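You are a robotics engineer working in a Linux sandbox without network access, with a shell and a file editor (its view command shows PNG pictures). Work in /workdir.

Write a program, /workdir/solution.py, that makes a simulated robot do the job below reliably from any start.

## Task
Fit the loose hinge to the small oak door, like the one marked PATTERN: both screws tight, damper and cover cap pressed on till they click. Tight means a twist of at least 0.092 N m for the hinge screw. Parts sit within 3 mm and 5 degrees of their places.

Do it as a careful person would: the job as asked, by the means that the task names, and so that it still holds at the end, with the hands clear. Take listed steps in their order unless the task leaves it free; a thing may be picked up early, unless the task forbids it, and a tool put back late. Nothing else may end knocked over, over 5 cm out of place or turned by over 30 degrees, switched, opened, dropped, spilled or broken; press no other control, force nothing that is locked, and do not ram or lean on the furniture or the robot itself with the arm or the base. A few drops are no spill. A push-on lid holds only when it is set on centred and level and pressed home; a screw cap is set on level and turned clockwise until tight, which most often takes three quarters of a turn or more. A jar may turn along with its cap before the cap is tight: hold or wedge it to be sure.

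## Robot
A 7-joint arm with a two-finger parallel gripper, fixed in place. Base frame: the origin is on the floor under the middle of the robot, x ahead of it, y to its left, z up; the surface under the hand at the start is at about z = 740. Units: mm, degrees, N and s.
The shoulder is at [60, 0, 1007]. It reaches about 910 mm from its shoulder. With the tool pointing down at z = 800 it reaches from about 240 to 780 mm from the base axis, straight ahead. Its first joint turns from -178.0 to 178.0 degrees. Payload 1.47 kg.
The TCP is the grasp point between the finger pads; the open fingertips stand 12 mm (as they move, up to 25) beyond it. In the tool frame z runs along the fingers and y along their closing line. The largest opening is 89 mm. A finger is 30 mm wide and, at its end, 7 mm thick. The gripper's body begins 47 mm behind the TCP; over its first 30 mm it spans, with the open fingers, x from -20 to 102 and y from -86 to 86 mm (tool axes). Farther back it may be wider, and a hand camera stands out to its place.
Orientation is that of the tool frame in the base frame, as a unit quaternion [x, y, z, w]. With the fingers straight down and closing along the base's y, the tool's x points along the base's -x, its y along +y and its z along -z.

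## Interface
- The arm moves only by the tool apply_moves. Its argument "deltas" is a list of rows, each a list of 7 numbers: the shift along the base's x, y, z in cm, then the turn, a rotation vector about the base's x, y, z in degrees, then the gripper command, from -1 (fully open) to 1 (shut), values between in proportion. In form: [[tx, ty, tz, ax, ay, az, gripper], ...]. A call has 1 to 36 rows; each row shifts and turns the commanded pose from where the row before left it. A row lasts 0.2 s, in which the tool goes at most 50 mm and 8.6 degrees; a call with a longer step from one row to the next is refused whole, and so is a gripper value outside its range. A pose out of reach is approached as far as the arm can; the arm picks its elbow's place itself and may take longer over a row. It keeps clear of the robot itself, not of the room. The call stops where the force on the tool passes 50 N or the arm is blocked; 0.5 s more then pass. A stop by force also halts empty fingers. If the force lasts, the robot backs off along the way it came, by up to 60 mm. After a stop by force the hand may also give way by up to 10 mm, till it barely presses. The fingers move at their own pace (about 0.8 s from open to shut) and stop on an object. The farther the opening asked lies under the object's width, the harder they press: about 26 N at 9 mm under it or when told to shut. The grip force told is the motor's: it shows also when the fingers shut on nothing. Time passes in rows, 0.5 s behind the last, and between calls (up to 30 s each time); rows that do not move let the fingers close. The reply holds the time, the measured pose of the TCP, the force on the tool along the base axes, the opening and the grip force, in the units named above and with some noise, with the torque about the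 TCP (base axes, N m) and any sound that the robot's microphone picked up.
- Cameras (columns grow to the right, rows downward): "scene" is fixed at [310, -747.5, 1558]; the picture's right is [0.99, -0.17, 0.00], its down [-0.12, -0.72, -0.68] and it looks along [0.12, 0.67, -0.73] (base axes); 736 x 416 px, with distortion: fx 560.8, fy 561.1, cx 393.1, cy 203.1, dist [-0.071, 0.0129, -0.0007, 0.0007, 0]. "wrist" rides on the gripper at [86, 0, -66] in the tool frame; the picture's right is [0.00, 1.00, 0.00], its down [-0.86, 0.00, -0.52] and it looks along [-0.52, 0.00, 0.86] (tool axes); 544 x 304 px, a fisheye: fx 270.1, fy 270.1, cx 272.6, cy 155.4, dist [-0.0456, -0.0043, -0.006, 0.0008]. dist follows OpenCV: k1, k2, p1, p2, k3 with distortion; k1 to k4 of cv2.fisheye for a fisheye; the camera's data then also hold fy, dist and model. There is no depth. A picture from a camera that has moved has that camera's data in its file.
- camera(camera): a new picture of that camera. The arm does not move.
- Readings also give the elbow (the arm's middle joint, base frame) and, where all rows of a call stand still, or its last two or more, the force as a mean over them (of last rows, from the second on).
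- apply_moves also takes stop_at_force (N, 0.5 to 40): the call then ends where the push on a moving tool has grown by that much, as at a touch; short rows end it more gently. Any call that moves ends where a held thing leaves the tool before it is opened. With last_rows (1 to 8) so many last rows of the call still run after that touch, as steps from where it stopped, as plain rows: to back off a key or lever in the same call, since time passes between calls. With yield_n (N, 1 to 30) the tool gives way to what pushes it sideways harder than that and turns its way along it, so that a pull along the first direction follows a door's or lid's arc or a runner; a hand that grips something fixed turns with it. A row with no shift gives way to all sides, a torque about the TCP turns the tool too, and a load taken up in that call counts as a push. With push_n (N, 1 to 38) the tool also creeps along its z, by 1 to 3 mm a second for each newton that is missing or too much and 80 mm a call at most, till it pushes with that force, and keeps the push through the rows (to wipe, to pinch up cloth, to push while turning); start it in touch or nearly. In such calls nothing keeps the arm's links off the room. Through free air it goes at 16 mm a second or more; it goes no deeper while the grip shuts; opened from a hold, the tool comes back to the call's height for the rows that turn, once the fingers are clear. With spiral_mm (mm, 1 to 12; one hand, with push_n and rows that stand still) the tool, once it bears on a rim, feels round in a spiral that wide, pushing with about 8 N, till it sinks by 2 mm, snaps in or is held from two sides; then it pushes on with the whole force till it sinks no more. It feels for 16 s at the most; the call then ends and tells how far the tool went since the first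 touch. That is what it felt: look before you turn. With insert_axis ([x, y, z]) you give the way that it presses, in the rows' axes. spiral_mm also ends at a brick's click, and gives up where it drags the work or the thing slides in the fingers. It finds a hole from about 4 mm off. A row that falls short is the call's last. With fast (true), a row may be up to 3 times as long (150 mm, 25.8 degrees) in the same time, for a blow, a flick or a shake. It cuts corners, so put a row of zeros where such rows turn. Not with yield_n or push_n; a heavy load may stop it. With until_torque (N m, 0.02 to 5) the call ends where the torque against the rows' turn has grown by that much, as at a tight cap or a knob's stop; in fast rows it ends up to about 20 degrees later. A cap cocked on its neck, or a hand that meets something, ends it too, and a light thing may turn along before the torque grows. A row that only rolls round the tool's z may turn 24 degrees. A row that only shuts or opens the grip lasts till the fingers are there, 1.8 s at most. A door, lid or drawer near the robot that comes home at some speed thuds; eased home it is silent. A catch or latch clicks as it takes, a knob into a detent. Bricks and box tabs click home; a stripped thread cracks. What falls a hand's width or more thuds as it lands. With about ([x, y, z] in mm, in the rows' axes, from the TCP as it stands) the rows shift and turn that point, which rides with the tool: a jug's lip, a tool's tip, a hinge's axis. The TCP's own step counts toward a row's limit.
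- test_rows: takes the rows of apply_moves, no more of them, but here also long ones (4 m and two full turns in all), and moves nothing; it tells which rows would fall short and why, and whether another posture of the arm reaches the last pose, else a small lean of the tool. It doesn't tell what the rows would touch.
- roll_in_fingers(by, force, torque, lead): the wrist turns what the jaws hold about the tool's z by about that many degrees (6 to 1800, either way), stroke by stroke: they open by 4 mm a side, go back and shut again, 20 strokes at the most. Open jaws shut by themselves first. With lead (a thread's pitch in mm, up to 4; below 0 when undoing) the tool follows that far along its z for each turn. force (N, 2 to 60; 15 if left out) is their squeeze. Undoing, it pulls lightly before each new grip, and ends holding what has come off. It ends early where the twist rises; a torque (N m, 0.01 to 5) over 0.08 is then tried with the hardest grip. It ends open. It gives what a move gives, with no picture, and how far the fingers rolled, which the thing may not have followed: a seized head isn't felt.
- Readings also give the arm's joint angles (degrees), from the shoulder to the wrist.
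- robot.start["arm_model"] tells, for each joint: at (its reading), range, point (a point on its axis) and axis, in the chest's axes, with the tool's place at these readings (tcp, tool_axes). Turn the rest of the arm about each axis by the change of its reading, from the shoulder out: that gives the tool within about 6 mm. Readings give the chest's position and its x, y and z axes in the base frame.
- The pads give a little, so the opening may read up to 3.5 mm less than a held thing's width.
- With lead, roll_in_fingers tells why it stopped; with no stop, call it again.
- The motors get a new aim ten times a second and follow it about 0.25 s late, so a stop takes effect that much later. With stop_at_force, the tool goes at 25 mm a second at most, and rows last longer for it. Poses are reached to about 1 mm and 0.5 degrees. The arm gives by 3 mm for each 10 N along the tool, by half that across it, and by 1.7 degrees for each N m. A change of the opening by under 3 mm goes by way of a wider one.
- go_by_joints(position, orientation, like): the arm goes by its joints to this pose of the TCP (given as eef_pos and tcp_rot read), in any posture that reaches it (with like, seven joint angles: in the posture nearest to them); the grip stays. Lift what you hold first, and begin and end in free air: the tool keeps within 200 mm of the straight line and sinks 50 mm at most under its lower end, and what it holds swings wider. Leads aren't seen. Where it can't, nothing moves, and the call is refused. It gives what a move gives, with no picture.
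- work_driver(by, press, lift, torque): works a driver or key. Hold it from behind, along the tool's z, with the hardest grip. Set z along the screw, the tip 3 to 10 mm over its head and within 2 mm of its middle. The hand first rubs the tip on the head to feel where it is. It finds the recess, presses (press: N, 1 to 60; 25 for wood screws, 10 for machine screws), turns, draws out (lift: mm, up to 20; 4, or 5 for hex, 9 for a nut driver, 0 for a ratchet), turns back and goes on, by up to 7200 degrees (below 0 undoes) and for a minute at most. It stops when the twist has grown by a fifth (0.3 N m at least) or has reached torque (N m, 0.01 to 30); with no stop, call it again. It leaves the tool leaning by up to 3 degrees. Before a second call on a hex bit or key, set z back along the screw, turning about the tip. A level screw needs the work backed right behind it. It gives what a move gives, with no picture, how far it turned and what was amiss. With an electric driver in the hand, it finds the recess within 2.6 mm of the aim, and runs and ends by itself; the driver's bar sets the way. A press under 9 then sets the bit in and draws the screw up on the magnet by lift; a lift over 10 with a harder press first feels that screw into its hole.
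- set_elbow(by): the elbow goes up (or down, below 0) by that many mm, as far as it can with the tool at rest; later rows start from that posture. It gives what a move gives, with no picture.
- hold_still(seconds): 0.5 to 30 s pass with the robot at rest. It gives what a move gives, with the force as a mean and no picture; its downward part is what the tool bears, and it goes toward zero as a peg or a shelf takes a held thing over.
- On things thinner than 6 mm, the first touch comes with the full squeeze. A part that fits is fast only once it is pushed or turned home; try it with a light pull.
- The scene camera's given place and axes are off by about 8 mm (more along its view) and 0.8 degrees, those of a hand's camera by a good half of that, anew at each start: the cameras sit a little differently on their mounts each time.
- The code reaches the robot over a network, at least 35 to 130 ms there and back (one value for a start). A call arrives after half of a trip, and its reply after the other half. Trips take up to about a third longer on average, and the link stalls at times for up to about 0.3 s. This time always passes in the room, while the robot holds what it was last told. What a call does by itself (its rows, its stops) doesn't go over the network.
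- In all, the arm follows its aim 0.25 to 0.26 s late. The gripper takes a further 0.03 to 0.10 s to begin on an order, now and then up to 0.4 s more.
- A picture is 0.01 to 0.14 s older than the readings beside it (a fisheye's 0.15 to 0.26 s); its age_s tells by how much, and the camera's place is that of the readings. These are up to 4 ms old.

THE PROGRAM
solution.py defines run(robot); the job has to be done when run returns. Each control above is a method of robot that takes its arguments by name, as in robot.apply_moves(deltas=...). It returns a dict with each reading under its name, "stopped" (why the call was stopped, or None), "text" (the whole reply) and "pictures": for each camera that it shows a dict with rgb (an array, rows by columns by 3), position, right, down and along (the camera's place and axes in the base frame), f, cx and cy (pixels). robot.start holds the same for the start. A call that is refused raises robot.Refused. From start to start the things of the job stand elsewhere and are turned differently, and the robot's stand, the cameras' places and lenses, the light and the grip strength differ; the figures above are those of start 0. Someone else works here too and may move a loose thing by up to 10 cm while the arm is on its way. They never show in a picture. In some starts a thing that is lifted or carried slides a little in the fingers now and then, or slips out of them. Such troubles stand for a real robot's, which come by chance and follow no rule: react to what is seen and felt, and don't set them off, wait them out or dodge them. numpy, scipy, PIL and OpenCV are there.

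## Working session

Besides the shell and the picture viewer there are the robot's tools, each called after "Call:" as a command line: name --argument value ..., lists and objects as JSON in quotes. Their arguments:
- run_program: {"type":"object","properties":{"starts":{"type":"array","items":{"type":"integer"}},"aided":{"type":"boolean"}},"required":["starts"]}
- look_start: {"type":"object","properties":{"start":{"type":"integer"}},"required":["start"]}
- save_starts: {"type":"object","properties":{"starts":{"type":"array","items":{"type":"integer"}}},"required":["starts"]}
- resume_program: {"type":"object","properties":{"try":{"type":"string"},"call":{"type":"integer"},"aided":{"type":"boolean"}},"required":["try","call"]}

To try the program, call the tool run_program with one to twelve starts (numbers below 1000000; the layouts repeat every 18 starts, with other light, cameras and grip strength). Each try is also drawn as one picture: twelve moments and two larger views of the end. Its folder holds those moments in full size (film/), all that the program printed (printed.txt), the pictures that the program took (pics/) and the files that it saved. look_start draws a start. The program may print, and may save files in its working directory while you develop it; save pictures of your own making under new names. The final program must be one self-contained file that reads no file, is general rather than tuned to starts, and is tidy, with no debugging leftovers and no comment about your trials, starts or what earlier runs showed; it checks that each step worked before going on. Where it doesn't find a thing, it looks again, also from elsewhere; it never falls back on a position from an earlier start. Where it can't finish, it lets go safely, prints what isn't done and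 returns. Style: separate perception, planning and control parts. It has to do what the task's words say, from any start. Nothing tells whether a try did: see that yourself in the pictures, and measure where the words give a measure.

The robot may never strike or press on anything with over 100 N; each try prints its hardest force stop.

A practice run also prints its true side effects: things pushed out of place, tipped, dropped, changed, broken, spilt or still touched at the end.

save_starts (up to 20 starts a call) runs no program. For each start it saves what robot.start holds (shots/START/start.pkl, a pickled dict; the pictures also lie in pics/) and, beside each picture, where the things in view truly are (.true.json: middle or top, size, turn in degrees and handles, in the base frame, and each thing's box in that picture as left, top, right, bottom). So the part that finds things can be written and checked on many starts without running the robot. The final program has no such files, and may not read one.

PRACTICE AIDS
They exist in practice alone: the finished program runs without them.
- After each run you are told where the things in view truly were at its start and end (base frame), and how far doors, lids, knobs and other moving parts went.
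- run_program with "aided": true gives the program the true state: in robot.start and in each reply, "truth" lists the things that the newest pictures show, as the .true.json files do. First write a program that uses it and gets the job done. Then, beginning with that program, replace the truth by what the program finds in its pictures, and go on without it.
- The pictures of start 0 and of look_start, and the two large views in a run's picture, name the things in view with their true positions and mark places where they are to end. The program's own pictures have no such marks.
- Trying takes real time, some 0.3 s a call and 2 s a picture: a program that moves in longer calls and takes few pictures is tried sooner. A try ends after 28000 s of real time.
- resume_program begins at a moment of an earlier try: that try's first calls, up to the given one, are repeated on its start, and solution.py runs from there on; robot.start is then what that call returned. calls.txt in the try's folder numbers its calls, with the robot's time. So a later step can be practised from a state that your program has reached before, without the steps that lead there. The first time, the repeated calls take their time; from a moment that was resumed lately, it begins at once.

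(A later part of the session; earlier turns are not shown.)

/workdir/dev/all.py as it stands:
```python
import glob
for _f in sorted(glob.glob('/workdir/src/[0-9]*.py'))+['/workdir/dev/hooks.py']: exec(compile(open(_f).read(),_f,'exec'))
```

```bash
cd /workdir && cat src/20* src/30*; cat dev/hooks.py dev/lab.py dev/lg.sh dev/mk.sh dev/main.py
```

```text
# ======================================================================================================================
# Perception
# ======================================================================================================================

def blur(image, sigma):
    return cv2.GaussianBlur(image, (0, 0), sigma)


def pick(image, pixels):
    """The image's values at pixel positions; zero outside of it."""
    flat = pixels.reshape(-1, 2).astype(np.float32)
    rows = np.pad(flat, ((0, 1024 - len(flat) % 1024), (0, 0))).reshape(-1, 1024, 2)
    values = cv2.remap(image, rows, None, cv2.INTER_LINEAR).reshape(-1, *image.shape[2:])
    return values[:len(flat)].reshape(pixels.shape[:-1] + image.shape[2:])


def doubled(directions):
    """Unit directions in a picture with their angle doubled, which makes opposite ones alike."""
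    return np.stack([directions[..., 0] ** 2 - directions[..., 1] ** 2, 2 * directions.prod(-1)], -1)


class Camera:
    """What is learnt about a camera on the way: its true mount, and the tint that it gives the grey table."""

    def __init__(self):
        self.mount, self.tint = CAMERA_MOUNT, np.zeros(3, np.float32)


class View:
    """A picture with its camera; for the hand's camera also the tool's pose and the finger gap."""

    def __init__(self, picture, camera, tcp=None, gap=None):
        self.rgb, self.camera, self.gap, self.softened = picture["rgb"], camera, gap, {}
        self.focal, self.centre = np.array([picture["f"], picture["fy"]]), np.array([picture["cx"], picture["cy"]])
        self.distortion, self.fisheye = np.array(picture["dist"]), picture["model"] == "fisheye"
        axes = rot(rotvec(np.array([picture["right"], picture["down"], picture["along"]]).T))
        self.tool = pose(picture["position"], axes) @ inverse(CAMERA_MOUNT)
        if tcp is not None:
            self.tool[:3, 3] = tcp

    @property
    def frame(self):
        return self.tool @ self.camera.mount

    @property
    def eye(self):
        return self.frame[:3, 3]

    def pixels(self, points):
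        """Where points given in the camera's own frame show."""
        k, sideways = self.distortion, points[..., :2]
        radius = np.hypot(points[..., :1], points[..., 1:2]) + 1e-9
        angle = np.minimum(np.arctan2(radius, points[..., 2:]), 1.3)
        if self.fisheye:
            ideal = sideways * (angle / radius * np.polyval([*k[::-1], 1], angle ** 2))
        else:
            flat, square = sideways * np.tan(angle) / radius, np.tan(angle) ** 2
            ideal = flat * (np.polyval([k[4], k[1], k[0], 1], square) + 2 * flat @ k[[3, 2], None]) + square * k[[3, 2]]
        return ideal * self.focal + self.centre

    def project(self, points):
        return self.pixels(apply(inverse(self.frame), points))

    def rays(self, pixels):
        """The directions in which the hand's camera sees these pixels."""
        flat = cv2.fisheye.undistortPoints(((pixels - self.centre) / self.focal)[None], np.eye(3), self.distortion)[0]
        return np.c_[flat, np.ones(len(flat))] @ self.frame[:3, :3].T

    def sample(self, image, points):
        return pick(image, self.project(points))

    def scale(self, point):
        """Pixels per mm at a point."""
        return self.focal[0] / norm(point - self.eye)

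    @cached_property
    def open(self):
        """1 where the room shows, 0 on the fingers and beyond the lens."""
        mask = np.full(self.rgb.shape[:2], not self.fisheye, np.uint8)
        if self.fisheye:
            cv2.circle(mask, np.rint(self.centre).astype(int), int(0.99 * self.focal[0]), 1, -1)
            for box in finger_boxes(self.gap):
                corners = self.pixels(apply(inverse(self.camera.mount), box_points(box, 15)))
                cv2.fillConvexPoly(mask, cv2.convexHull(np.rint(corners).astype(np.int32)), 0)
        return cv2.erode(mask, np.ones((3, 3)), borderValue=0).astype(np.float32)

    @cached_property
    def colours(self):
        """Logarithmic brightness, yellowness and redness."""
        red, green, blue = np.log(blur(self.rgb.astype(np.float32), 0.6) + 12).transpose(2, 0, 1)
        return np.dstack([(red + green + blue) / 3, green - blue, red - green])

    @property
    def true_colours(self):
        return self.colours - self.camera.tint

    @cached_property
    def edges(self):
        """The doubled direction across the edge at each pixel, scaled by how much it stands out from its neighbours."""
        along_x, along_y = (cv2.Scharr(self.colours, -1, *order, scale=1 / 32) for order in ((1, 0), (0, 1)))
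        strength = (along_x ** 2 + along_y ** 2).sum(2)
        field = np.dstack([(along_x ** 2 - along_y ** 2).sum(2), 2 * (along_x * along_y).sum(2)])
        return field * (self.open / np.sqrt((strength + 2e-4) * (blur(strength, 2.5) + 4e-4)))[..., None]

    def soft_edges(self, sigma):
        sigma = round(2 * sigma) / 2
        if sigma not in self.softened:
            self.softened[sigma] = blur(self.edges, sigma) * (1 + sigma ** 2) ** 0.5 if sigma else self.edges
        return self.softened[sigma]


def nudge(frame, step, anchor):
    """The frame shifted by step[:3] and turned by step[3:6], along the anchor's axes and about its origin."""
    return anchor @ pose(step[:3], rot(step[3:6])) @ inverse(anchor) @ frame


def traced(shape, frame, view):
    """The shape's edge points in sight, their pixels and the directions across the edges in the picture."""
    points, directions = shape.outline(apply(inverse(frame), view.eye))
    pixels = view.project(apply(frame, points))
    across = unit(view.project(apply(frame, points + 0.1 * directions)) - pixels) @ [[0, 1], [-1, 0]]
    shown = pick(view.open, pixels) > 0.5
    return points[shown], pixels[shown], across[shown]


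def edge_scores(shape, frames, views, slack=0.0):
    """How well the shape's edges match the pictures, for frames that lie near each other; slack is in mm."""
    frames = np.asarray(frames)
    middle, total, count = frames[len(frames) // 2], np.zeros(len(frames)), 20
    for view in views:
        points, _, across = traced(shape, middle, view)
        field = view.soft_edges(slack * view.scale(middle[:3, 3]))
        seen = inverse(view.frame) @ frames
        pixels = view.pixels(points @ seen[:, :3, :3].transpose(0, 2, 1) + seen[:, None, :3, 3])
        total += np.einsum("fpk,pk->f", pick(field, pixels), doubled(across))
        count += len(points)
    return total / count


def match_edges(shape, frame, view, reach):
    """For each edge point, the picture's edge within about reach pixels: points, normals, line offsets and weights."""
    points, pixels, across = traced(shape, frame, view)
    steps = np.arange(-2 * reach - 1, 2 * reach + 1.1, 0.5)
    profile = np.einsum("psk,pk->ps", pick(view.edges, pixels[:, None] + steps[:, None] * across[:, None]), doubled(across))
    before, here, after = profile[:, :-4], profile[:, 2:-2], profile[:, 4:]
    peaks = np.minimum(here, 1.2) * (here >= np.maximum(profile[:, 1:-3], profile[:, 3:-1])) * (here > 0.15)
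    best = np.arange(len(points)), np.argmax(peaks * np.exp(-0.5 * (steps[2:-2] / reach) ** 2), 1)
    between = np.clip((after - before) / np.maximum(4 * here - 2 * after - 2 * before, 1e-3), -0.5, 0.5)
    return points, across, (pixels * across).sum(1) + steps[2:-2][best[1]] + between[best], peaks[best]


def align(shape, frame, views, spread, reaches=(4, 3, 2, 1.5, 1, 1), anchor=None, mount_spread=np.zeros(6)):
    """Pull the shape's edges onto those in the pictures, and return its frame.

    The spreads say how far the frame (see nudge) and the camera's mount may be off; the camera takes the better mount.
    """
    anchor = pose(apply(frame, shape.middle)) if anchor is None else anchor
    spread = np.r_[spread, mount_spread]
    free, step = np.flatnonzero(spread), np.zeros(12)

    def seen_as(view, step):
        return nudge(nudge(frame, step, anchor), step[6:], view.frame)

    def errors(step):
        return np.concatenate([(view.project(apply(seen_as(view, step), points)) * across).sum(1) - offsets
                               for view, (points, across, offsets, _) in zip(views, matches)])

    for reach in reaches:
        matches = [match_edges(shape, seen_as(view, step), view, reach) for view in views]
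        trust, error = np.concatenate([match[3] for match in matches]), errors(step)
        slopes = np.stack([(errors(step + 0.01 * np.eye(12)[k]) - error) / 0.01 for k in free], 1)
        change = np.zeros(len(free))
        for _ in range(4):
            weighted = slopes.T * trust / (1 + ((error + slopes @ change) / (0.6 * reach)) ** 2) / 2
            change = -np.linalg.solve(weighted @ slopes + np.diag(spread[free] ** -2.0),
                                      weighted @ error + step[free] / spread[free] ** 2)
        step[free] += change
    views[0].camera.mount = views[0].camera.mount @ inverse(pose(step[6:9], rot(step[9:])))
    return nudge(frame, step, anchor)


def guess_jig(views):
    """The two likeliest frames of the jig, from the colours of its pine frame and its oak door seen from above."""
    cell, half, centre = 6.0, 56, np.array([30.0, 95, 0])
    ground = lattice(*[np.arange(-1200, 1200, cell)] * 2, [TABLE_HEIGHT + 22])[:, :, 0]
    tints, cover = 0, 0.3
    for view in views:
        shown = view.sample(view.open, ground)
        tint = view.sample(blur(view.colours, 1), ground)[..., 1:] * (shown[..., None] * np.float32([1, 1.5]))
        tints += np.clip(tint - blur(tint, 12) * (shown / (blur(shown, 12) + 1e-3))[..., None], -0.25, 0.25)
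        cover += shown[..., None]
    x, y = np.moveaxis(lattice(*[np.arange(-half, half + 1) * cell] * 2) + centre[:2], -1, 0)
    template = np.zeros((*x.shape, 2), np.float32)
    for box in JIG.boxes[::-1]:
        template[(x > box[0]) & (x < box[1]) & (y > box[2]) & (y < box[3])] = (0.35, 0.5) if box is JIG.boxes[0] else (0.55, 0.35)
    template = blur(template, 0.8) - blur(template, 5)
    found = []
    for heading in range(0, 360, 4):
        turned = cv2.warpAffine(template, cv2.getRotationMatrix2D((half, half), heading, 1), x.shape)
        _, score, _, (column, row) = cv2.minMaxLoc(cv2.matchTemplate(tints / cover, turned, cv2.TM_CCORR))
        place = shift(*ground[row + half, column + half, :2], TABLE_HEIGHT)
        found.append((score, place @ turn(z=heading) @ pose(-centre)))
    frames = [frame for _, frame in sorted(found, key=score_of, reverse=True)]
    return frames[0], next(frame for frame in frames if angle_between(frame[:3, 0], frames[0][:3, 0]) > 25)


def find_jig(views):
    """The jig's frame, the correction of the camera's mount, and how well the edges match with both."""
    results = []
    for guess in guess_jig(views):
        frames = [nudge(guess, (x, y, 0, 0, 0, heading), guess @ pose(JIG.middle))
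                  for x, y, heading in itertools.product(range(-15, 16, 5), range(-15, 16, 5), (-3, -1.5, 0, 1.5, 3))]
        results += zip(edge_scores(JIG, frames, views, slack=4), frames)
    return calibrate(max(results, key=score_of)[1], views, (8, 6, 4, 3, 2, 1.5, 1))


def calibrate(jig, views, reaches):
    """Fit the jig's frame and the camera's mount together; the camera takes the new mount."""
    jig = align(JIG, jig, views, (10, 10, 5, 0, 0, 3), reaches, mount_spread=(5, 5, 8, 1, 1, 1))
    return jig, edge_scores(JIG, [jig], views)[0]


# ======================================================================================================================
# Planning
# ======================================================================================================================

class Kinematics:
    """Elbow-up postures of the arm, from the joint axes that the robot reports."""

    def __init__(self, start):
        model, chest = start["arm_model"], np.array(start["chest position"])
        self.home = np.array(model["at"])
        self.limits = np.array(model["range"]) + [6, -6]
        self.points = np.array(model["point"]) + chest
        self.axes = unit(np.array(model["axis"]))
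        self.tool = pose(np.array(model["tcp"]) + chest, rot(rotvec(np.array(model["tool_axes"]).T)))
        self.shoulder = self.points[0]

    def azimuth(self, position):
        return bearing(np.asarray(position) - self.shoulder)

    def radius(self, position):
        return norm((position - self.shoulder)[..., :2])

    def easier(self, position):
        """The level direction in which a place gets easier to reach."""
        return rot(self.azimuth(position) * Z) @ X * np.sign(480 - self.radius(position))

    def forward(self, angles):
        """For each posture, the tool's pose and a point on and the direction of each joint's axis."""
        frames, points, axes = np.tile(np.eye(4), (len(angles), 1, 1)), [], []
        for point, axis, change in zip(self.points, self.axes, (angles - self.home).T):
            points.append(frames[:, :3, :3] @ point + frames[:, :3, 3])
            axes.append(frames[:, :3, :3] @ axis)
            frames[:, :3, :3] = frames[:, :3, :3] @ rot(change[:, None] * axis)
            frames[:, :3, 3] = points[-1] - frames[:, :3, :3] @ point
        return frames @ self.tool, np.stack(points, 1), np.stack(axes, 1)

    def forearm(self, angles):
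        """For each posture, points on the underside of the wrist and forearm."""
        points = self.forward(angles)[1]
        underside = np.vstack([circle(Z, 60, 30)[0] - 35 * Z, circle(Z, 28, 30)[0][::2] - 65 * Z])
        return (np.linspace(points[:, 4], points[:, 3], 8, axis=1)[:, :5, None] + underside).reshape(len(angles), -1, 3)

    def solve(self, tools, like=None):
        """Joint angles for each tool pose, and whether they reach it."""
        tools = np.asarray(tools)
        angles = np.full((len(tools), 7), (0, 20, 0, 100, 0, 60, 0) if like is None else like, float)
        if like is None:
            angles[:, 0] = self.azimuth(tools[:, :3, 3] - 200 * tools[:, :3, 2])
            angles[:, 6] = wrap(angles[:, 0] - heading_of(tools))
        freedom, unsolved = np.array([1, 1, 0.4, 1, 1, 1, 1]), np.ones(len(tools), bool)
        for _ in range(50):
            now, points, axes = self.forward(angles[unsolved])
            error = np.c_[(tools[unsolved, :3, 3] - now[:, :3, 3]) / 300,
                          np.radians(rotvec(tools[unsolved, :3, :3] @ now[:, :3, :3].transpose(0, 2, 1)))]
            jacobian = np.concatenate([np.cross(axes, now[:, None, :3, 3] - points) / 300, axes], 2) * freedom[:, None]
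            pull = np.linalg.solve(jacobian.transpose(0, 2, 1) @ jacobian + 2e-3 * np.eye(6), error[..., None])
            step = np.degrees(jacobian @ pull)[..., 0] * freedom
            step /= np.maximum(1, np.abs(step).max(1, keepdims=True) / 20)
            angles[unsolved] = np.clip(angles[unsolved] + step, *self.limits.T)
            unsolved[unsolved] = np.abs(error).max(1) > 1e-3
            if not unsolved.any():
                break
        stretch = norm(self.forward(angles)[1][:, 4] - self.shoulder)
        full = norm(self.points[3] - self.shoulder) + norm(self.points[4] - self.points[3])
        return angles, ~unsolved & (stretch < full - 6)

    def twisted(self, angles, tool):
        """Whether the arm holds the tool in another posture than the one that is planned with."""
        return np.abs(self.solve([tool])[0][0] - angles).max() > 110

    def within_reach(self, tool):
        """The pose, drawn in or pushed out as far as the arm needs."""
        tools = np.array([pose(way * self.easier(tool[:3, 3])) @ tool for way in range(0, 200, 6)])
        return tools[self.solve(tools)[1].argmax()]


# development hooks, exec'd after the sources
import warnings;warnings.filterwarnings("ignore",message="Gimbal")
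import pickle,time,os,traceback
np.set_printoptions(precision=2,suppress=True,linewidth=200)
DEV=dict(call=0,pics=[],truth={},worker=None,job=None,log=None,t0=time.time(),last=None,verbose=False)
def show(T): return np.r_[T[:3,3],Rotation.from_matrix(T[:3,:3]).as_euler('ZYX',degrees=True)].round(1)
def inj(T): return show(inverse(DEV['worker'].scene.jig)@T)
def say(*a):
    if DEV['verbose']: print('[%d]'%DEV['call'],*a)
    if DEV['log']: print('####','[%d]'%DEV['call'],*a,file=DEV['log'],flush=True)
class Spy:
    def __init__(s,robot): s._r=robot;DEV['log']=open('log.txt','w');s.start=dict(robot.start);s.Refused=robot.Refused
    def __getattr__(s,name):
        def call(**k):
            try: r=getattr(s._r,name)(**k)
            except s.Refused as e: say('REFUSED',name,e);raise
            DEV['call']+=1;w=DEV['worker']
            if name=='camera':
                p=dict(r['pictures'][k['camera']]);p['truth']=r.get('truth');p['read']=DEV['last'];p['call']=DEV['call']
                p['tag']=[f.name for f in traceback.extract_stack()[-7:-2]]
                if w and w.held: p['held']=w.held.shape.name;p['hold']=w.hold
                if w and w.scene: p['frames']=[t.frame for t in w.scene.parts+[w.scene.driver]]
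                DEV['pics'].append(p)
            elif 'eef_pos' in r:
                DEV['last']={a:b for a,b in r.items() if a not in('pictures','truth')}
                T=pose(r['eef_pos'],Rotation.from_quat(r['tcp_rot']).as_matrix());T=inverse(w.scene.jig)@T if w and w.scene else T
                d=np.array(k.get('deltas',[[0]*7]));ex=[l[:110] for l in r['text'].split('\n') if l.startswith(('heard','stopped','out of'))]
                txt=' '.join(map(str,(DEV['call'],r['clock'],name[:5],len(d),(d[:,:6].sum(0)*[10,10,10,1,1,1]).round(1).tolist(),{a:b for a,b in k.items() if a not in('deltas','position','orientation','like')} or '','->',T[:3,3].round(1).tolist(),'hd %.0f'%heading_of(T),'F',r.get('mean force',r['wrist_force']),'Mz',r['torque'][2],'gap',r['finger_gap'],'q',np.round(r['joint angles']).astype(int).tolist(),[e.replace("the force on the tool changed by as much as was asked; the commanded pose now lies on the","force") for e in ex] or '')))
                print(txt,file=DEV['log'],flush=True)
                if DEV['verbose']>1: print(txt)
            return r
        return call
def true(name,near=None):
    key={'hinge':'loose','screw':'hinge screw','screwdriver':'driver'}.get(name,name)
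    for p in DEV['pics'][::-1][:3]:
        ts=[t for t in p['truth'] or [] if key in t['name']]
        if ts:
            t=min(ts,key=lambda t:norm(t['centre']-near)) if near is not None else ts[0];J=DEV['worker'].scene.jig
            return 'true %s yaw %.0f tilt %s'%(apply(inverse(J),t['centre']).round(1),wrap(t['yaw']-show(J)[3]),t['tilt'])
    return ''
def after(cls,name,fn):
    old=getattr(cls,name) if isinstance(cls,type) else cls[name]
    def new(*a,**k):
        r=old(*a,**k);fn(r,*a,**k);return r
    setattr(cls,name,new) if isinstance(cls,type) else cls.__setitem__(name,new)
def mid(shape,fr): return apply(inverse(DEV['worker'].scene.jig)@fr,shape.middle).round(1)
after(Scene,'candidates',lambda r,s,t,v,n,p=None:say('examine',t.shape.name,'at',apply(inverse(s.jig),p).round(),*(('%.2f'%r[0][0],inj(r[0][1])[3:],'mid',mid(t.shape,r[0][1])) if r else ('none',)),true(t.shape.name,p)) if p is not None else n>3 and say('cands',t.shape.name,*['%.2f %s'%(e,mid(t.shape,f).round()) for e,f in r[:4]]))
after(globals(),'shows',lambda r,v,sh,f:say('shows',sh.name,r,'%.2f'%edge_scores(sh,level_shifts(1,.5)@f,v,.3).max(),'mid',mid(sh,f),true(sh.name,f[:3,3])))
after(Job,'bites',lambda r,j:say('bites',r))
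after(Job,'feel_head',lambda r,j,s,*a:say('proud %.1f'%j.proud[s]))
after(Job,'finger_stroke',lambda r,*a:say('finger pitch %.0f stroke %.0f'%(angle_between(r[0][:3,2],-Z),np.ptp(r[1]))))
after(Job,'drive',lambda r,*a:say('tight'))
after(Worker,'choose',lambda g,w,t,*a,**k:say('grip',t.shape.name,g and (show(g.hold@turn(x=180)),g.width,g.spare,round(g.cost))))
after(Worker,'lower',lambda h,w,fr,*a,**k:say('lower',w.held.shape.name,'%.1f'%h,(inverse(fr)@w.arm.tool@inverse(w.hold))[:2,3],w.arm.reading.get('heard','')))
after(globals(),'fit_hold',lambda r,sh,h,v,*a:say('hold',sh.name,'change',show(h@inverse(r)),'mid',mid(sh,v.tool@inverse(r)),true(sh.name,v.tool[:3,3])))
def checkpoint(tag):
    w,j=DEV['worker'],DEV['job'];s=w.scene
    if DEV['pics'] and DEV['pics'][-1]['call']==DEV['call']: w.arm.move(w.arm.aim,rest=1)
    things=s.parts+[s.driver]
    pickle.dump(dict(jig=s.jig,cam=vars(w.arm.camera),frames=[t.frame for t in things],kin=vars(w.kinematics),aim=w.arm.aim,opening=w.arm.opening,hold=w.hold,held=things.index(w.held) if w.held else None,
        proud={things.index(k):v for k,v in j.proud.items()} if j else {},fast=[things.index(k) for k in j.fast] if j else []),open('state_%d.pkl'%DEV['call'],'wb'))
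    say('==',tag,'clock',w.arm.reading['clock'],'real %.0f'%(time.time()-DEV['t0']))
def restore(robot,run,call):
    st=pickle.load(open(f'/workdir/runs/{run}/state_{call}.pkl','rb'));spy=Spy(robot);spy.start['arm_model']=pickle.load(open('/workdir/shots/0/start.pkl','rb'))['arm_model']
    w=DEV['worker']=Worker(spy);vars(w.kinematics).update(st['kin']);vars(w.arm.camera).update(st['cam']);w.scene=Scene(st['jig']);things=w.scene.parts+[w.scene.driver]
    for t,f in zip(things,st['frames']): t.frame=f
    w.arm.aim,w.arm.opening,w.hold=st['aim'],st['opening'],st['hold'];w.held=None if st['held'] is None else things[st['held']];DEV['call']=call
    j=DEV['job']=Job(w);j.proud={things[k]:v for k,v in st['proud'].items()};j.fast={things[k] for k in st.get('fast',[])};return w,j
def dump():
    w=DEV['worker'];pickle.dump(DEV['pics'],open('pics.pkl','wb'))
    if w.scene: pickle.dump((w.scene.jig,w.arm.camera.mount,w.arm.camera.tint),open('cal.pkl','wb'))

after(Worker,'__init__',lambda r,w,*a:DEV.update(worker=w))
after(Job,'__init__',lambda r,j,*a:DEV.update(job=j))
_persist,_run=persist,run
def persist(w,name,*a):
    if w.scene: checkpoint(name)
    return _persist(w,name,*a)
_print=print
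def print(*a,**k):
    _print(*a,**k)
    if 'file' not in k and DEV['log'] and str(a[0]).startswith(('While','Not')): _print('####',*a,file=DEV['log'],flush=True)
def run(robot):
    try: _run(Spy(robot))
    except Exception: traceback.print_exc(file=__import__('sys').stdout,limit=-4)
    say('real %.0f'%(time.time()-DEV['t0']));dump()
import glob,pickle,time,sys,os
for f in sorted(glob.glob('/workdir/src/[0-8]*.py')): exec(compile(open(f).read(),f,'exec'))
np.set_printoptions(precision=2,suppress=True,linewidth=200)
RUN={int(d.split('start')[1]):d for d in sorted(glob.glob('/workdir/runs/01[789]_*'))}
def load(run,cal=True):
    run=RUN.get(run,run);V=[];jig=None;mount=CAMERA_MOUNT
    tint=None
    if cal: jig,mount,*tint=pickle.load(open(run+'/cal.pkl','rb'))
    cam=Camera();cam.mount=mount
    for p in pickle.load(open(run+'/pics.pkl','rb')):
        if p['model']!='fisheye': continue
        v=View(p,cam,p['read']['eef_pos'],p['read']['finger_gap']);v.tag=p.get('tag');v.truth=p.get('truth');v.p=p;V.append(v)
    if tint: cam.tint=tint[0]
    elif cal and len(V)>10: cam.tint=table_tint(V,jig)
    return V,jig
def crop(v,c,half,size=300,draw=(),img=None,gamma=.75):
    "crop of +-half mm round point c, with shapes drawn"
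    p=v.project(np.asarray(c,float));s=size/(2*half*v.scale(c));M=np.array([[s,0,size/2-s*p[0]],[0,s,size/2-s*p[1]]])
    im=cv2.warpAffine((255*(v.rgb/255.)**gamma).astype(np.uint8) if img is None else img,M,(size,size),flags=cv2.INTER_CUBIC)
    if im.ndim==2: im=np.dstack([im]*3)
    for (sh,fr),col in zip(draw,[(255,0,0),(0,255,0),(255,255,0),(0,255,255)]*9):
        for q in traced(sh,fr,v)[1]*s+M[:,2]: cv2.circle(im,(int(q[0]*16),int(q[1]*16)),9,col,-1,cv2.LINE_8,4)
    return im
def label(im,t): cv2.putText(im,str(t),(2,12),0,.42,(255,255,0),1);return im
def sheet(ims,cols,name='m.png'):
    ims=list(ims)
    while len(ims)%cols: ims.append(ims[0]*0)
    cv2.imwrite('/workdir/pics/'+name,np.vstack([np.hstack(ims[i:i+cols]) for i in range(0,len(ims),cols)])[...,::-1])
def show(T): return np.r_[T[:3,3],Rotation.from_matrix(T[:3,:3]).as_euler('ZYX',degrees=True)]
def groups(V):
    "close-up triples with the truth of their thing"
    V=[v for v in V if v.tag not in('survey','hole','driver')];out=[]
    for v in V:
        ts=[t for t in v.truth if t['name']==v.tag]
        if not ts: continue
        t=min(ts,key=lambda t:norm(v.project(t['centre'])-v.centre))
        if norm(v.project(t['centre'])-v.centre)>60: continue
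        if out and out[-1][0]['centre']==t['centre']: out[-1][1].append(v)
        else: out.append((t,[v]))
    return [o for o in out if len(o[1])>1]
def refine_shape(shape,cases,free,reach=1.5,prior=2.,mount=False):
    "cases: (frame, views). Returns the shape's parameter changes with their sigmas."
    nb,nr,nd=len(shape.boxes),len(shape.rings),len(shape.rods);n=6*nb+4*nr+7*nd;H=np.eye(n)/prior**2;g=np.zeros(n)
    for frame,views in cases:
        A=[];Bm=[];E=[];Wt=[]
        for v in views:
            P,N,off,w=match_edges(shape,frame,v,reach)
            if not len(P): continue
            f=lambda Q,fr=frame:(v.project(apply(fr,Q))*N).sum(1)
            e=f(P)-off;d=np.stack([(f(P+.01*a)-f(P))/.01 for a in np.eye(3)],1);J=np.zeros((len(P),n));used=np.zeros(len(P),bool)
            for k,r in enumerate(shape.rings):
                on=(abs(norm(P-r[:3])-r[3])<1e-6)&(abs(P[:,2]-r[2])<1e-6);o=6*nb+4*k;used|=on
                J[on,o:o+3]=d[on];J[on,o+3]=(d*unit(P-r[:3])).sum(1)[on]
            for k,b in enumerate(shape.boxes):
                b=np.reshape(b,(3,2));on=abs(P[:,:,None]-b)<1e-6;ok=(on.any(2).sum(1)==2)&((P>b[:,0]-1e-6)&(P<b[:,1]+1e-6)).all(1)&~used;used|=ok
                J[ok,6*k:6*k+6]=(on*d[:,:,None]).reshape(-1,6)[ok]
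            for k,(a,b,r) in enumerate(shape.rods):
                a=np.array(a,float);u=b-a;t=(P-a)@u/(u@u);q=P-a-t[:,None]*u;on=(abs(norm(q)-r)<1e-6)&(t>-1e-6)&(t<1+1e-6)&~used;o=6*nb+4*nr+7*k;used|=on
                J[on,o:o+7]=np.c_[d*(1-t[:,None]),d*t[:,None],(d*unit(q)).sum(1)][on]
            K=[(f(P,nudge(frame,.01*np.eye(6)[k],pose(apply(frame,shape.middle))))-f(P))/.01 for k in free]
            if mount: K+=[(f(P,v.frame@inverse(nudge(v.frame,.01*s))@frame)-f(P))/.01 for s in np.eye(6)]
            A.append(J);Bm.append(np.stack(K,1));E.append(e);Wt.append(w/(1+(e/(.7*reach))**2)/2)
        A,Bm,E,Wt=map(np.concatenate,(A,Bm,E,Wt));s=np.sqrt(Wt)[:,None];A=A*s;Bm=Bm*s;E=E*s[:,0]
        A=A-Bm@np.linalg.lstsq(Bm,A,rcond=None)[0];H+=A.T@A;g+=A.T@E
    x=-np.linalg.solve(H,g);sg=np.sqrt(1/np.diag(H));R=lambda a:tuple(np.round(a,1).tolist())
    new=Shape(shape.name,tuple(R(b+x[6*k:6*k+6]) for k,b in enumerate(shape.boxes)),tuple(R(r+x[6*nb+4*k:][:4]) for k,r in enumerate(shape.rings)),
      tuple((R(a+y[:3]),R(b+y[3:6]),round(float(r+y[6]),1)) for k,(a,b,r) in enumerate(shape.rods) for y in [x[6*nb+4*nr+7*k:]]),spacing=shape.spacing)
    for k,b in enumerate(new.boxes): print(shape.boxes[k],b,sg[6*k:6*k+6])
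    print(new.rings,new.rods)
    return new
def truths(V,key):
    out={}
    for v in V:
        for t in v.truth:
            if key in t['name']: out[tuple(t['centre'])]=t
    return list(out.values())
#!/bin/bash
# lg.sh RUN [FROM TO]: notes only, or all lines between two calls
if [ -z "$2" ]; then grep -h '^####' /workdir/runs/$1/log.txt | cut -c6-190 | sed -E 's/ +/ /g; s/\[ /[/g; s/\. /  /g; s/ +/ /g'
else awk -v a=$2 -v b=$3 '$1+0==$1{n=$1} n>=a&&n<=b' /workdir/runs/$1/log.txt | sed -E "s/the commanded pose/CP/; s/, / /g; s/-?0\.0 -?0\.0 -?0\.0\]/]/; s/'stop_at_force': /F/; s/ +/ /g" | cut -c1-210; fi
#!/bin/bash
# mk.sh RUN CALL FIRST [LAST] [extra code]
cat > /workdir/solution.py <<EOT
exec(open('/workdir/dev/all.py').read())
def run(robot):
    w,j=restore(robot,'$1',$2);DEV['verbose']=1
    $5
    try:
        for step in j.steps()[$3:$4]:
            if not persist(w,*step): break
    except Exception: traceback.print_exc(file=__import__('sys').stdout,limit=-3)
    checkpoint('end');dump()
EOT
exec(open('/workdir/dev/all.py').read())
```

```bash
cd /workdir && dev/lg.sh 029_start2 | head -80; cat runs/029_start2/printed.txt | head -20; ls runs/029_start2; cat shots/2/*scene*.true.json 2>/dev/null | head -c 300; ls shots shots/2 shots/2/pics
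```

```text
[45] == seat the hinge clock 68.0 real 127
[54] examine hinge at [86 343 22.] 1.84 [24.6 -1.1 -2 ] mid [86.4 342.7 21.9] true [85.3 342.3 21.8] yaw -65 tilt 2
[54] grip hinge (array([-50., 0., 34., 0., 0., -0.]), 18, 16, 10)
[58] shows hinge True 1.22 mid [86.4 342.7 21.9] true [85.3 342.3 21.8] yaw -65 tilt 2
[64] shows hinge True 1.14 mid [-35.4 -1.3 59.9] true [-36.5 -0.8 59.8] yaw -90 tilt 0
[66] lower hinge 0.2 [0.49 0.35] 
[78] examine hinge at [-35 0 37.] 2.02 [0 -0.2 0 ] mid [-35.3 0.1 36.1] true [-36.5 0.2 35.8] yaw -90 tilt 0
[79] == set the first screw clock 115.3 real 174
[88] examine screw at [-164 108 8.] 1.82 [0 0 0.] mid [-163.2 108.1 8.3] true [-162.5 109.1 7.8] yaw -41 tilt 0
[88] grip screw (array([0., 0., 19., 15., 0., -0.]), 9, 12, 0)
[92] shows screw True 0.52 mid [-163.2 108.1 8.3] true [-162.5 109.1 7.8] yaw -41 tilt 0
[99] shows screw False 0.17 mid [6.4 24.6 52.6] true [6.5 25.2 52.8] yaw 24 tilt 0
[103] hold screw change [-1 -0.3 -0.6 -0 0 0 ] mid [6.6 92 63.9] true [6.5 93.2 64.8] yaw 24 tilt 0
[108] lower screw 2.4 [0.54 -0.57] 
[110] lower screw -0.1 [-0.35 -0.33] 
[113] bites True
[116] finger pitch 0 stroke 90
[134] proud 3.8
[146] proud -0.3
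[146] == set the second screw clock 278.1 real 286
[157] examine screw at [-120 360 8.] 1.55 [-3 0 0.] mid [-119.6 359.2 8.3] true [5.5 24.2 28.8] yaw -31 tilt 0
[157] grip screw None
[157] grip screw None
[157] grip screw None
[157] grip screw None
While trying to set the second screw: the screw cannot be gripped where it is.
[168] examine screw at [-120 359 8.] none true [5.5 24.2 28.8] yaw -31 tilt 0
[180] cands screw 1.43 [-7 196 34.] 1.30 [4 209 34.] 0.96 [41 246 34.] 0.58 [47 -39 34.]
[189] examine screw at [-7 196 34.] none true [5.5 24.2 28.8] yaw -31 tilt 0
[200] examine screw at [4 209 34.] none true [5.5 24.2 28.8] yaw -31 tilt 0
[230] cands screw 1.31 [-120 360 8.] 0.85 [71 -207 23.] 0.81 [73 -333 4.] 0.80 [171 -205 8.]
[241] examine screw at [-120 360 8.] none true [5.5 24.2 28.8] yaw -31 tilt 0
[256] examine screw at [71 -207 23.] none true [111.6 -91.7 2.8] yaw -15 tilt 79
[267] examine screw at [73 -333 4.] 1.14 [116 80 0.] mid [65.5 -351.6 22.9] true [111.6 -91.7 2.8] yaw -15 tilt 79
[280] examine screw at [171 -205 8.] none true [111.6 -91.7 2.8] yaw -15 tilt 79
[310] cands screw 1.27 [-120 360 8.] 1.22 [73 -201 23.] 1.09 [73 -221 4.] 1.02 [112 -92 4.]
[321] examine screw at [-120 360 8.] none true [5.5 24.2 28.8] yaw -31 tilt 0
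[334] examine screw at [73 -201 23.] 1.21 [6 0 0.] mid [73.2 -204.9 8.3] true [111.6 -91.7 2.8] yaw -15 tilt 79
[345] examine screw at [73 -221 4.] none true [111.6 -91.7 2.8] yaw -15 tilt 79
[357] examine screw at [112 -92 4.] 1.68 [67 80 0.] mid [111.5 -93.2 3.9] true [111.6 -91.7 2.8] yaw -15 tilt 79
[357] grip screw None
[357] grip screw None
[357] grip screw (array([-23.5, 2.4, -15.8, -35.3, -77.8, 34.7]), 10, 12, 45)
[363] shows screw True 0.48 mid [111.5 -93.2 3.9] true [111.6 -91.7 2.8] yaw -15 tilt 79
While trying to set the second screw: the fingers did not get down to the screw.
[381] examine screw at [111 -93 4.] 1.76 [70 80 0.] mid [112.1 -92.8 3.9] true [111.6 -91.7 2.8] yaw -13 tilt 79
[381] grip screw None
[381] grip screw None
[381] grip screw (array([-21.7, -1.9, -5.4, -115.5, 67.7, 62.7]), 12, 6, 57)
[387] shows screw True 0.41 mid [112.1 -92.8 3.9] true [111.6 -91.7 2.8] yaw -13 tilt 79
While trying to set the second screw: the fingers did not get down to the screw.
[405] examine screw at [112 -93 4.] 1.81 [70 80 0.] mid [112.2 -93.3 3.9] true [111.6 -91.7 2.8] yaw -13 tilt 79
[405] grip screw None
[405] grip screw None
[405] grip screw (array([-21.7, -1.9, -5.4, 64.5, -67.7, -62.7]), 12, 6, 57)
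[411] shows screw True 0.54 mid [112.2 -93.3 3.9] true [111.6 -91.7 2.8] yaw -13 tilt 79
While trying to set the second screw: the fingers did not get down to the screw.
[429] examine screw at [112 -93 4.] 1.79 [70 80 0.] mid [112.3 -93.1 3.9] true [111.6 -91.7 2.8] yaw -13 tilt 79
[429] grip screw None
[429] grip screw None
[429] grip screw (array([-22.3, -3.1, -8.5, -115.5, 67.7, 62.7]), 12, 6, 59)
[435] shows screw True 0.41 mid [112.3 -93.1 3.9] true [111.6 -91.7 2.8] yaw -13 tilt 79
While trying to set the second screw: the fingers did not get down to the screw.
[453] examine screw at [112 -93 4.] 1.94 [67 80 0.] mid [111.7 -93.4 3.9] true [111.6 -91.7 2.8] yaw -13 tilt 79
[453] grip screw None
[453] grip screw None
[453] grip screw (array([-23.5, 2.4, -15.8, 144.7, 77.8, -34.7]), 10, 12, 45)
[459] shows screw True 0.45 mid [111.7 -93.4 3.9] true [111.6 -91.7 2.8] yaw -13 tilt 79
While trying to set the second screw: the fingers did not get down to the screw.
[477] examine screw at [112 -93 4.] 1.89 [70 80 0.] mid [112 -93.1 3.9] true [111.6 -91.7 2.8] yaw -13 tilt 79
[477] grip screw None
[477] grip screw None
[477] grip screw (array([-22.3, -3.1, -8.5, 64.5, -67.7, -62.7]), 12, 6, 59)
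[483] shows screw True 0.50 mid [112 -93.1 3.9] true [111.6 -91.7 2.8] yaw -13 tilt 79
While trying to set the second screw: the fingers did not get down to the screw.
[484] == withdraw clock 723.6 real 617
Not done: set the second screw, tighten the screws, put the screwdriver back, measure the fixed hinge, press the damper on, press the cover cap on.
[490] real 622
While trying to set the second screw: the screw cannot be gripped where it is.
While trying to set the second screw: the fingers did not get down to the screw.
While trying to set the second screw: the fingers did not get down to the screw.
While trying to set the second screw: the fingers did not get down to the screw.
While trying to set the second screw: the fingers did not get down to the screw.
While trying to set the second screw: the fingers did not get down to the screw.
While trying to set the second screw: the fingers did not get down to the screw.
Not done: set the second screw, tighten the screws, put the screwdriver back, measure the fixed hinge, press the damper on, press the cover cap on.
cal.pkl
calls.txt
film
film.png
log.txt
pics
pics.pkl
printed.txt
solution.py
state_146.pkl
state_45.pkl
state_484.pkl
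state_79.pkl
shots:
0
1
10
11
12
13
14
15
16
17
2
3
4
5
6
7
8
9

shots/2:
pics
start.pkl

shots/2/pics:
000_scene.json
000_scene.png
000_scene.true.json
000_wrist.json
000_wrist.png
000_wrist.true.json
```

```bash
cd /workdir && dev/lg.sh 029_start0 | tail -45; echo; dev/lg.sh 029_start11 | head -70
```

```text
[397] shows cover cap True 0.56 mid [-112.7 10.3 6.1] true [-113.1 9.5 6.1] yaw -61 tilt 180
[404] lower cover cap -0.2 [-0.8 0.3] 
[416] examine cover cap at [-163 21 6.] 1.63 [-40.6 0 180 ] mid [-163.6 19.6 6.1] 
[416] grip cover cap None
[416] grip cover cap None
[416] grip cover cap (array([0 , 0 , -15.2, -0.6, 0 , 180 ]), 24, 12, 96)
[422] shows cover cap True 0.74 mid [-163.6 19.6 6.1] 
[429] lower cover cap 0.1 [-0.01 0.15] 
[441] examine cover cap at [-163 21 6.] 1.61 [111.4 0 180 ] mid [-163.6 20.1 6.1] 
[441] grip cover cap None
[441] grip cover cap (array([11.8, 0 , -18.8, 0 , -35 , 180 ]), 24, 14, 35)
[445] shows cover cap True 0.75 mid [-163.6 20.1 6.1] 
[452] lower cover cap 0.1 [0.1 -0.89] 
[466] examine cover cap at [-163 21 17.] 1.61 [111.6 -90 0 ] mid [-163 20.7 16.8] true [-163.1 21.5 17.1] yaw -159 tilt 90
[466] grip cover cap None
[466] grip cover cap None
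[466] grip cover cap (array([10.7, 0 , 6.2, -90 , -1.6, -90 ]), 13, 12, 52)
[472] shows cover cap True 1.06 mid [-163 20.7 16.8] true [-163.1 21.5 17.1] yaw -159 tilt 90
[479] lower cover cap 0.2 [0.19 -1.02] 
[492] examine cover cap at [-163 21 17.] 1.53 [111.7 -90 0 ] mid [-162.5 21.1 16.8] true [-162.1 21.5 17.1] yaw -159 tilt 90
[492] grip cover cap None
[492] grip cover cap None
[492] grip cover cap (array([10.7, -0 , 6.2, -90 , -1.7, -90 ]), 13, 12, 52)
[498] shows cover cap True 1.11 mid [-162.5 21.1 16.8] true [-162.1 21.5 17.1] yaw -159 tilt 90
[505] lower cover cap 0.1 [0.1 -0.14] 
[518] examine cover cap at [-163 21 17.] 1.59 [112.2 -90 0 ] mid [-163.7 20.1 16.8] true [-163.1 20.5 17.1] yaw -158 tilt 90
While trying to press the cover cap on: the cover cap does not come to lie well.
[529] examine cover cap at [-164 20 17.] 1.53 [111 -90 0.] mid [-163.8 20.9 16.8] true [-163.1 20.5 17.1] yaw -158 tilt 90
[529] grip cover cap None
[529] grip cover cap (array([14.3, -0 , 28.6, -180 , -55 , -0 ]), 24, 7, 42)
[535] shows cover cap True 1.00 mid [-163.8 20.9 16.8] true [-163.1 20.5 17.1] yaw -158 tilt 90
[540] REFUSED go_by_joints it found no way there; nothing moved
[544] lower cover cap 0.3 [-0.01 -1.15] 
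[558] examine cover cap at [-163 22 6.] 1.68 [141.2 0 0 ] mid [-163.2 21.1 6.1] true [-163.1 21.5 6.1] yaw -129 tilt 0
[558] grip cover cap (array([0., 0., 27., 180., 0., 0.]), 24, 16, 0)
[564] shows cover cap True 0.66 mid [-163.2 21.1 6.1] true [-163.1 21.5 6.1] yaw -129 tilt 0
While trying to press the cover cap on: it slipped out of the fingers.
[584] examine cover cap at [-117 10 5.] 1.57 [75 0 0.] mid [-127.5 -6.1 6.1] true [-127.1 -6.5 6.1] yaw 168 tilt 0
[584] grip cover cap (array([-10., 0., 27., 180., 0., 0.]), 24, 16, 8)
[590] shows cover cap True 0.66 mid [-127.5 -6.1 6.1] true [-127.1 -6.5 6.1] yaw 168 tilt 0
[597] shows cover cap True 0.59 mid [-69.7 1.7 74.1] true [-70.1 1.6 74.1] yaw 88 tilt 1
[599] lower cover cap 0.5 [0.49 0.67] snap
[608] shows cover cap True 0.81 mid [-69.8 2.1 50.1] true [-69.1 2.6 51.1] yaw 88 tilt 0
[609] == withdraw clock 1094.6 real 846
[612] real 849

[45] == seat the hinge clock 69.3 real 152
[56] examine hinge at [36 328 21.] 1.79 [120.1 -2 -0.1] mid [35.9 328.5 20.8] true [36 328.2 21.7] yaw 30 tilt 2
[56] grip hinge (array([-42., 0., 34., 180., 0., 0.]), 18, 16, 6)
[60] shows hinge True 0.85 mid [35.9 328.5 20.8] true [36 328.2 21.7] yaw 30 tilt 2
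While trying to seat the hinge: it slipped out of the fingers.
[77] examine hinge at [41 259 5.] 1.81 [143.2 -2.7 0.1] mid [34.1 304.7 20.7] true [34 304.2 20.7] yaw 53 tilt 3
[77] grip hinge (array([-42., 0., 34., 180., 0., 0.]), 18, 16, 6)
[83] shows hinge True 0.90 mid [34.1 304.7 20.7] true [34 304.2 20.7] yaw 53 tilt 3
[89] shows hinge True 0.75 mid [-35.2 0.6 57.2] true [-35.8 0.2 55.7] yaw -90 tilt 2
[91] lower hinge 1.3 [-0.25 0.44] 
[105] examine hinge at [-36 0 38.] 1.85 [0.2 -0.2 0.2] mid [-35.3 -0.3 35.7] true [-36.8 0.2 35.7] yaw -90 tilt 0
[106] == set the first screw clock 156.3 real 217
[115] examine screw at [-43 -193 8.] 1.98 [3 0 0.] mid [-44.1 -191.6 8.3] true [-43.7 -190.8 7.7] yaw 83 tilt 0
[115] grip screw (array([0., 0., 19., -60., 0., -0.]), 9, 12, 0)
[119] shows screw True 0.59 mid [-44.1 -191.6 8.3] true [-43.7 -190.8 7.7] yaw 83 tilt 0
While trying to set the first screw: the screw is no longer held properly.
[139] examine screw at [5 24 38.] none true [-40.9 107.2 14.7] yaw 11 tilt 79
[151] cands screw 2.14 [-40 107 16.] 1.13 [-190 165 4.] 1.04 [-165 -200 4.] 0.85 [-222 178 4.]
[164] examine screw at [-40 107 16.] 2.36 [-90 80 0.] mid [-40.2 106.9 15.9] true [-40.9 107.2 14.7] yaw 11 tilt 79
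[164] grip screw None
[164] grip screw None
[164] grip screw (array([-21.2, -2.8, -2.8, 90 , 0 , -80 ]), 18, 12, 72)
[170] shows screw True 0.51 mid [-40.2 106.9 15.9] true [-40.9 107.2 14.7] yaw 11 tilt 79
[177] lower screw -0.3 [0.24 -0.74] 
[189] examine screw at [-139 69 4.] 1.53 [153 80 0.] mid [-137.2 68.6 3.9] true [-137.9 69.1 2.7] yaw -106 tilt 79
[189] grip screw (array([-18.6, -0 , 15.3, 180 , 20 , -0 ]), 9, 12, 60)
[193] shows screw True 0.33 mid [-137.2 68.6 3.9] true [-137.9 69.1 2.7] yaw -106 tilt 79
[198] REFUSED go_by_joints it found no way there; nothing moved
[202] shows screw True 0.41 mid [5.6 23.9 52.8] true [6.2 23.2 53.7] yaw 81 tilt 2
[204] lower screw 1.4 [-0.32 -0.46] 
[207] bites True
[210] finger pitch 0 stroke 90
[228] proud 3.2
[239] proud -0.7
[239] == set the second screw clock 417.0 real 393
[250] examine screw at [-154 -190 8.] 1.82 [6 0 0.] mid [-153.9 -190 8.3] true [-153.7 -189.9 7.7] yaw 40 tilt 0
[250] grip screw (array([0., 0., 19., -60., 0., -0.]), 9, 12, 0)
[254] shows screw False 0.03 mid [-153.9 -190 8.3] true [-223.7 -168.9 2.7] yaw 75 tilt 79
[264] examine screw at [-154 -190 8.] none true [-223.7 -168.9 2.7] yaw 75 tilt 79
[276] cands screw 1.53 [-218 -172 8.] 1.24 [-8 -18 34.] 1.20 [70 -268 23.] 1.18 [68 -388 23.]
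[285] examine screw at [-218 -172 8.] 1.51 [-3 80 0.] mid [-224.5 -169.8 3.9] true [-223.7 -168.9 2.7] yaw 75 tilt 79
While trying to set the second screw: the screw is no longer where it was.
[296] examine screw at [-224 -170 4.] 1.51 [-6 0 0.] mid [-219.4 -171.7 8.3] true [-223.7 -168.9 2.7] yaw 75 tilt 79
[296] grip screw (array([0., 0., 19., -45., 0., -0.]), 9, 12, 0)
[302] shows screw False 0.13 mid [-219.4 -171.7 8.3] true [-223.7 -168.9 2.7] yaw 75 tilt 79
[312] examine screw at [-219 -172 8.] 1.55 [-3 80 0.] mid [-225.1 -169.9 3.9] true [-223.7 -168.9 2.7] yaw 75 tilt 79
While trying to set the second screw: the screw is no longer where it was.
[323] examine screw at [-225 -170 4.] 1.66 [-10 80 0.] mid [-224.4 -169.6 3.9] true [-223.7 -168.9 2.7] yaw 75 tilt 79
[323] grip screw None
[323] grip screw None
[323] grip screw (array([-21.2, 0 , -2.8, -0 , -80 , -0 ]), 9, 12, 37)
[329] shows screw True 0.25 mid [-224.4 -169.6 3.9] true [-223.7 -168.9 2.7] yaw 75 tilt 79
[336] lower screw -0.1 [-0.04 0.63] 
[348] examine screw at [-237 -171 4.] 1.73 [100 80 0.] mid [-236.8 -171.6 3.9] true [-237.7 -170.9 2.7] yaw 176 tilt 79
[348] grip screw None
[348] grip screw (array([-18.6, -0 , 15.3, 180 , 20 , -0 ]), 9, 12, 60)
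[354] shows screw False 0.18 mid [-236.8 -171.6 3.9] true [-237.7 -170.9 2.7] yaw 176 tilt 79
[364] examine screw at [-237 -172 4.] 1.74 [97 80 0.] mid [-237.2 -171.7 3.9] true [-237.7 -170.9 2.7] yaw 176 tilt 79
[375] lower screw -1.1 [-0.86 0.73] 
[387] examine screw at [-237 -171 7.] 1.73 [6 0 0.] mid [-237.5 -171.6 8.3] true [-237.7 -170.9 7.7] yaw 172 tilt 0
[387] grip screw (array([0., 0., 19., -60., 0., -0.]), 9, 12, 0)
[391] shows screw True 0.62 mid [-237.5 -171.6 8.3] true [-237.7 -170.9 7.7] yaw 172 tilt 0
While trying to set the second screw: the screw is no longer held properly.
[411] examine screw at [7 -25 38.] none true [5.2 24.2 28.7] yaw 41 tilt 0
[423] cands screw 2.03 [90 23 34.] 1.11 [474 -27 4.] 0.85 [-193 157 4.] 0.83 [-224 177 4.]
[432] examine screw at [90 23 34.] 1.87 [-153 80 0.] mid [89 22.2 34.3] true [89.2 22.2 33.7] yaw -75 tilt 79
[432] grip screw None
[432] grip screw (array([-18.6, -0 , 15.3, 180 , 20 , -0 ]), 9, 12, 60)
[438] shows screw True 0.57 mid [89 22.2 34.3] true [89.2 22.2 33.7] yaw -75 tilt 79
[446] lower screw 0.7 [0.03 -0.13] 
```

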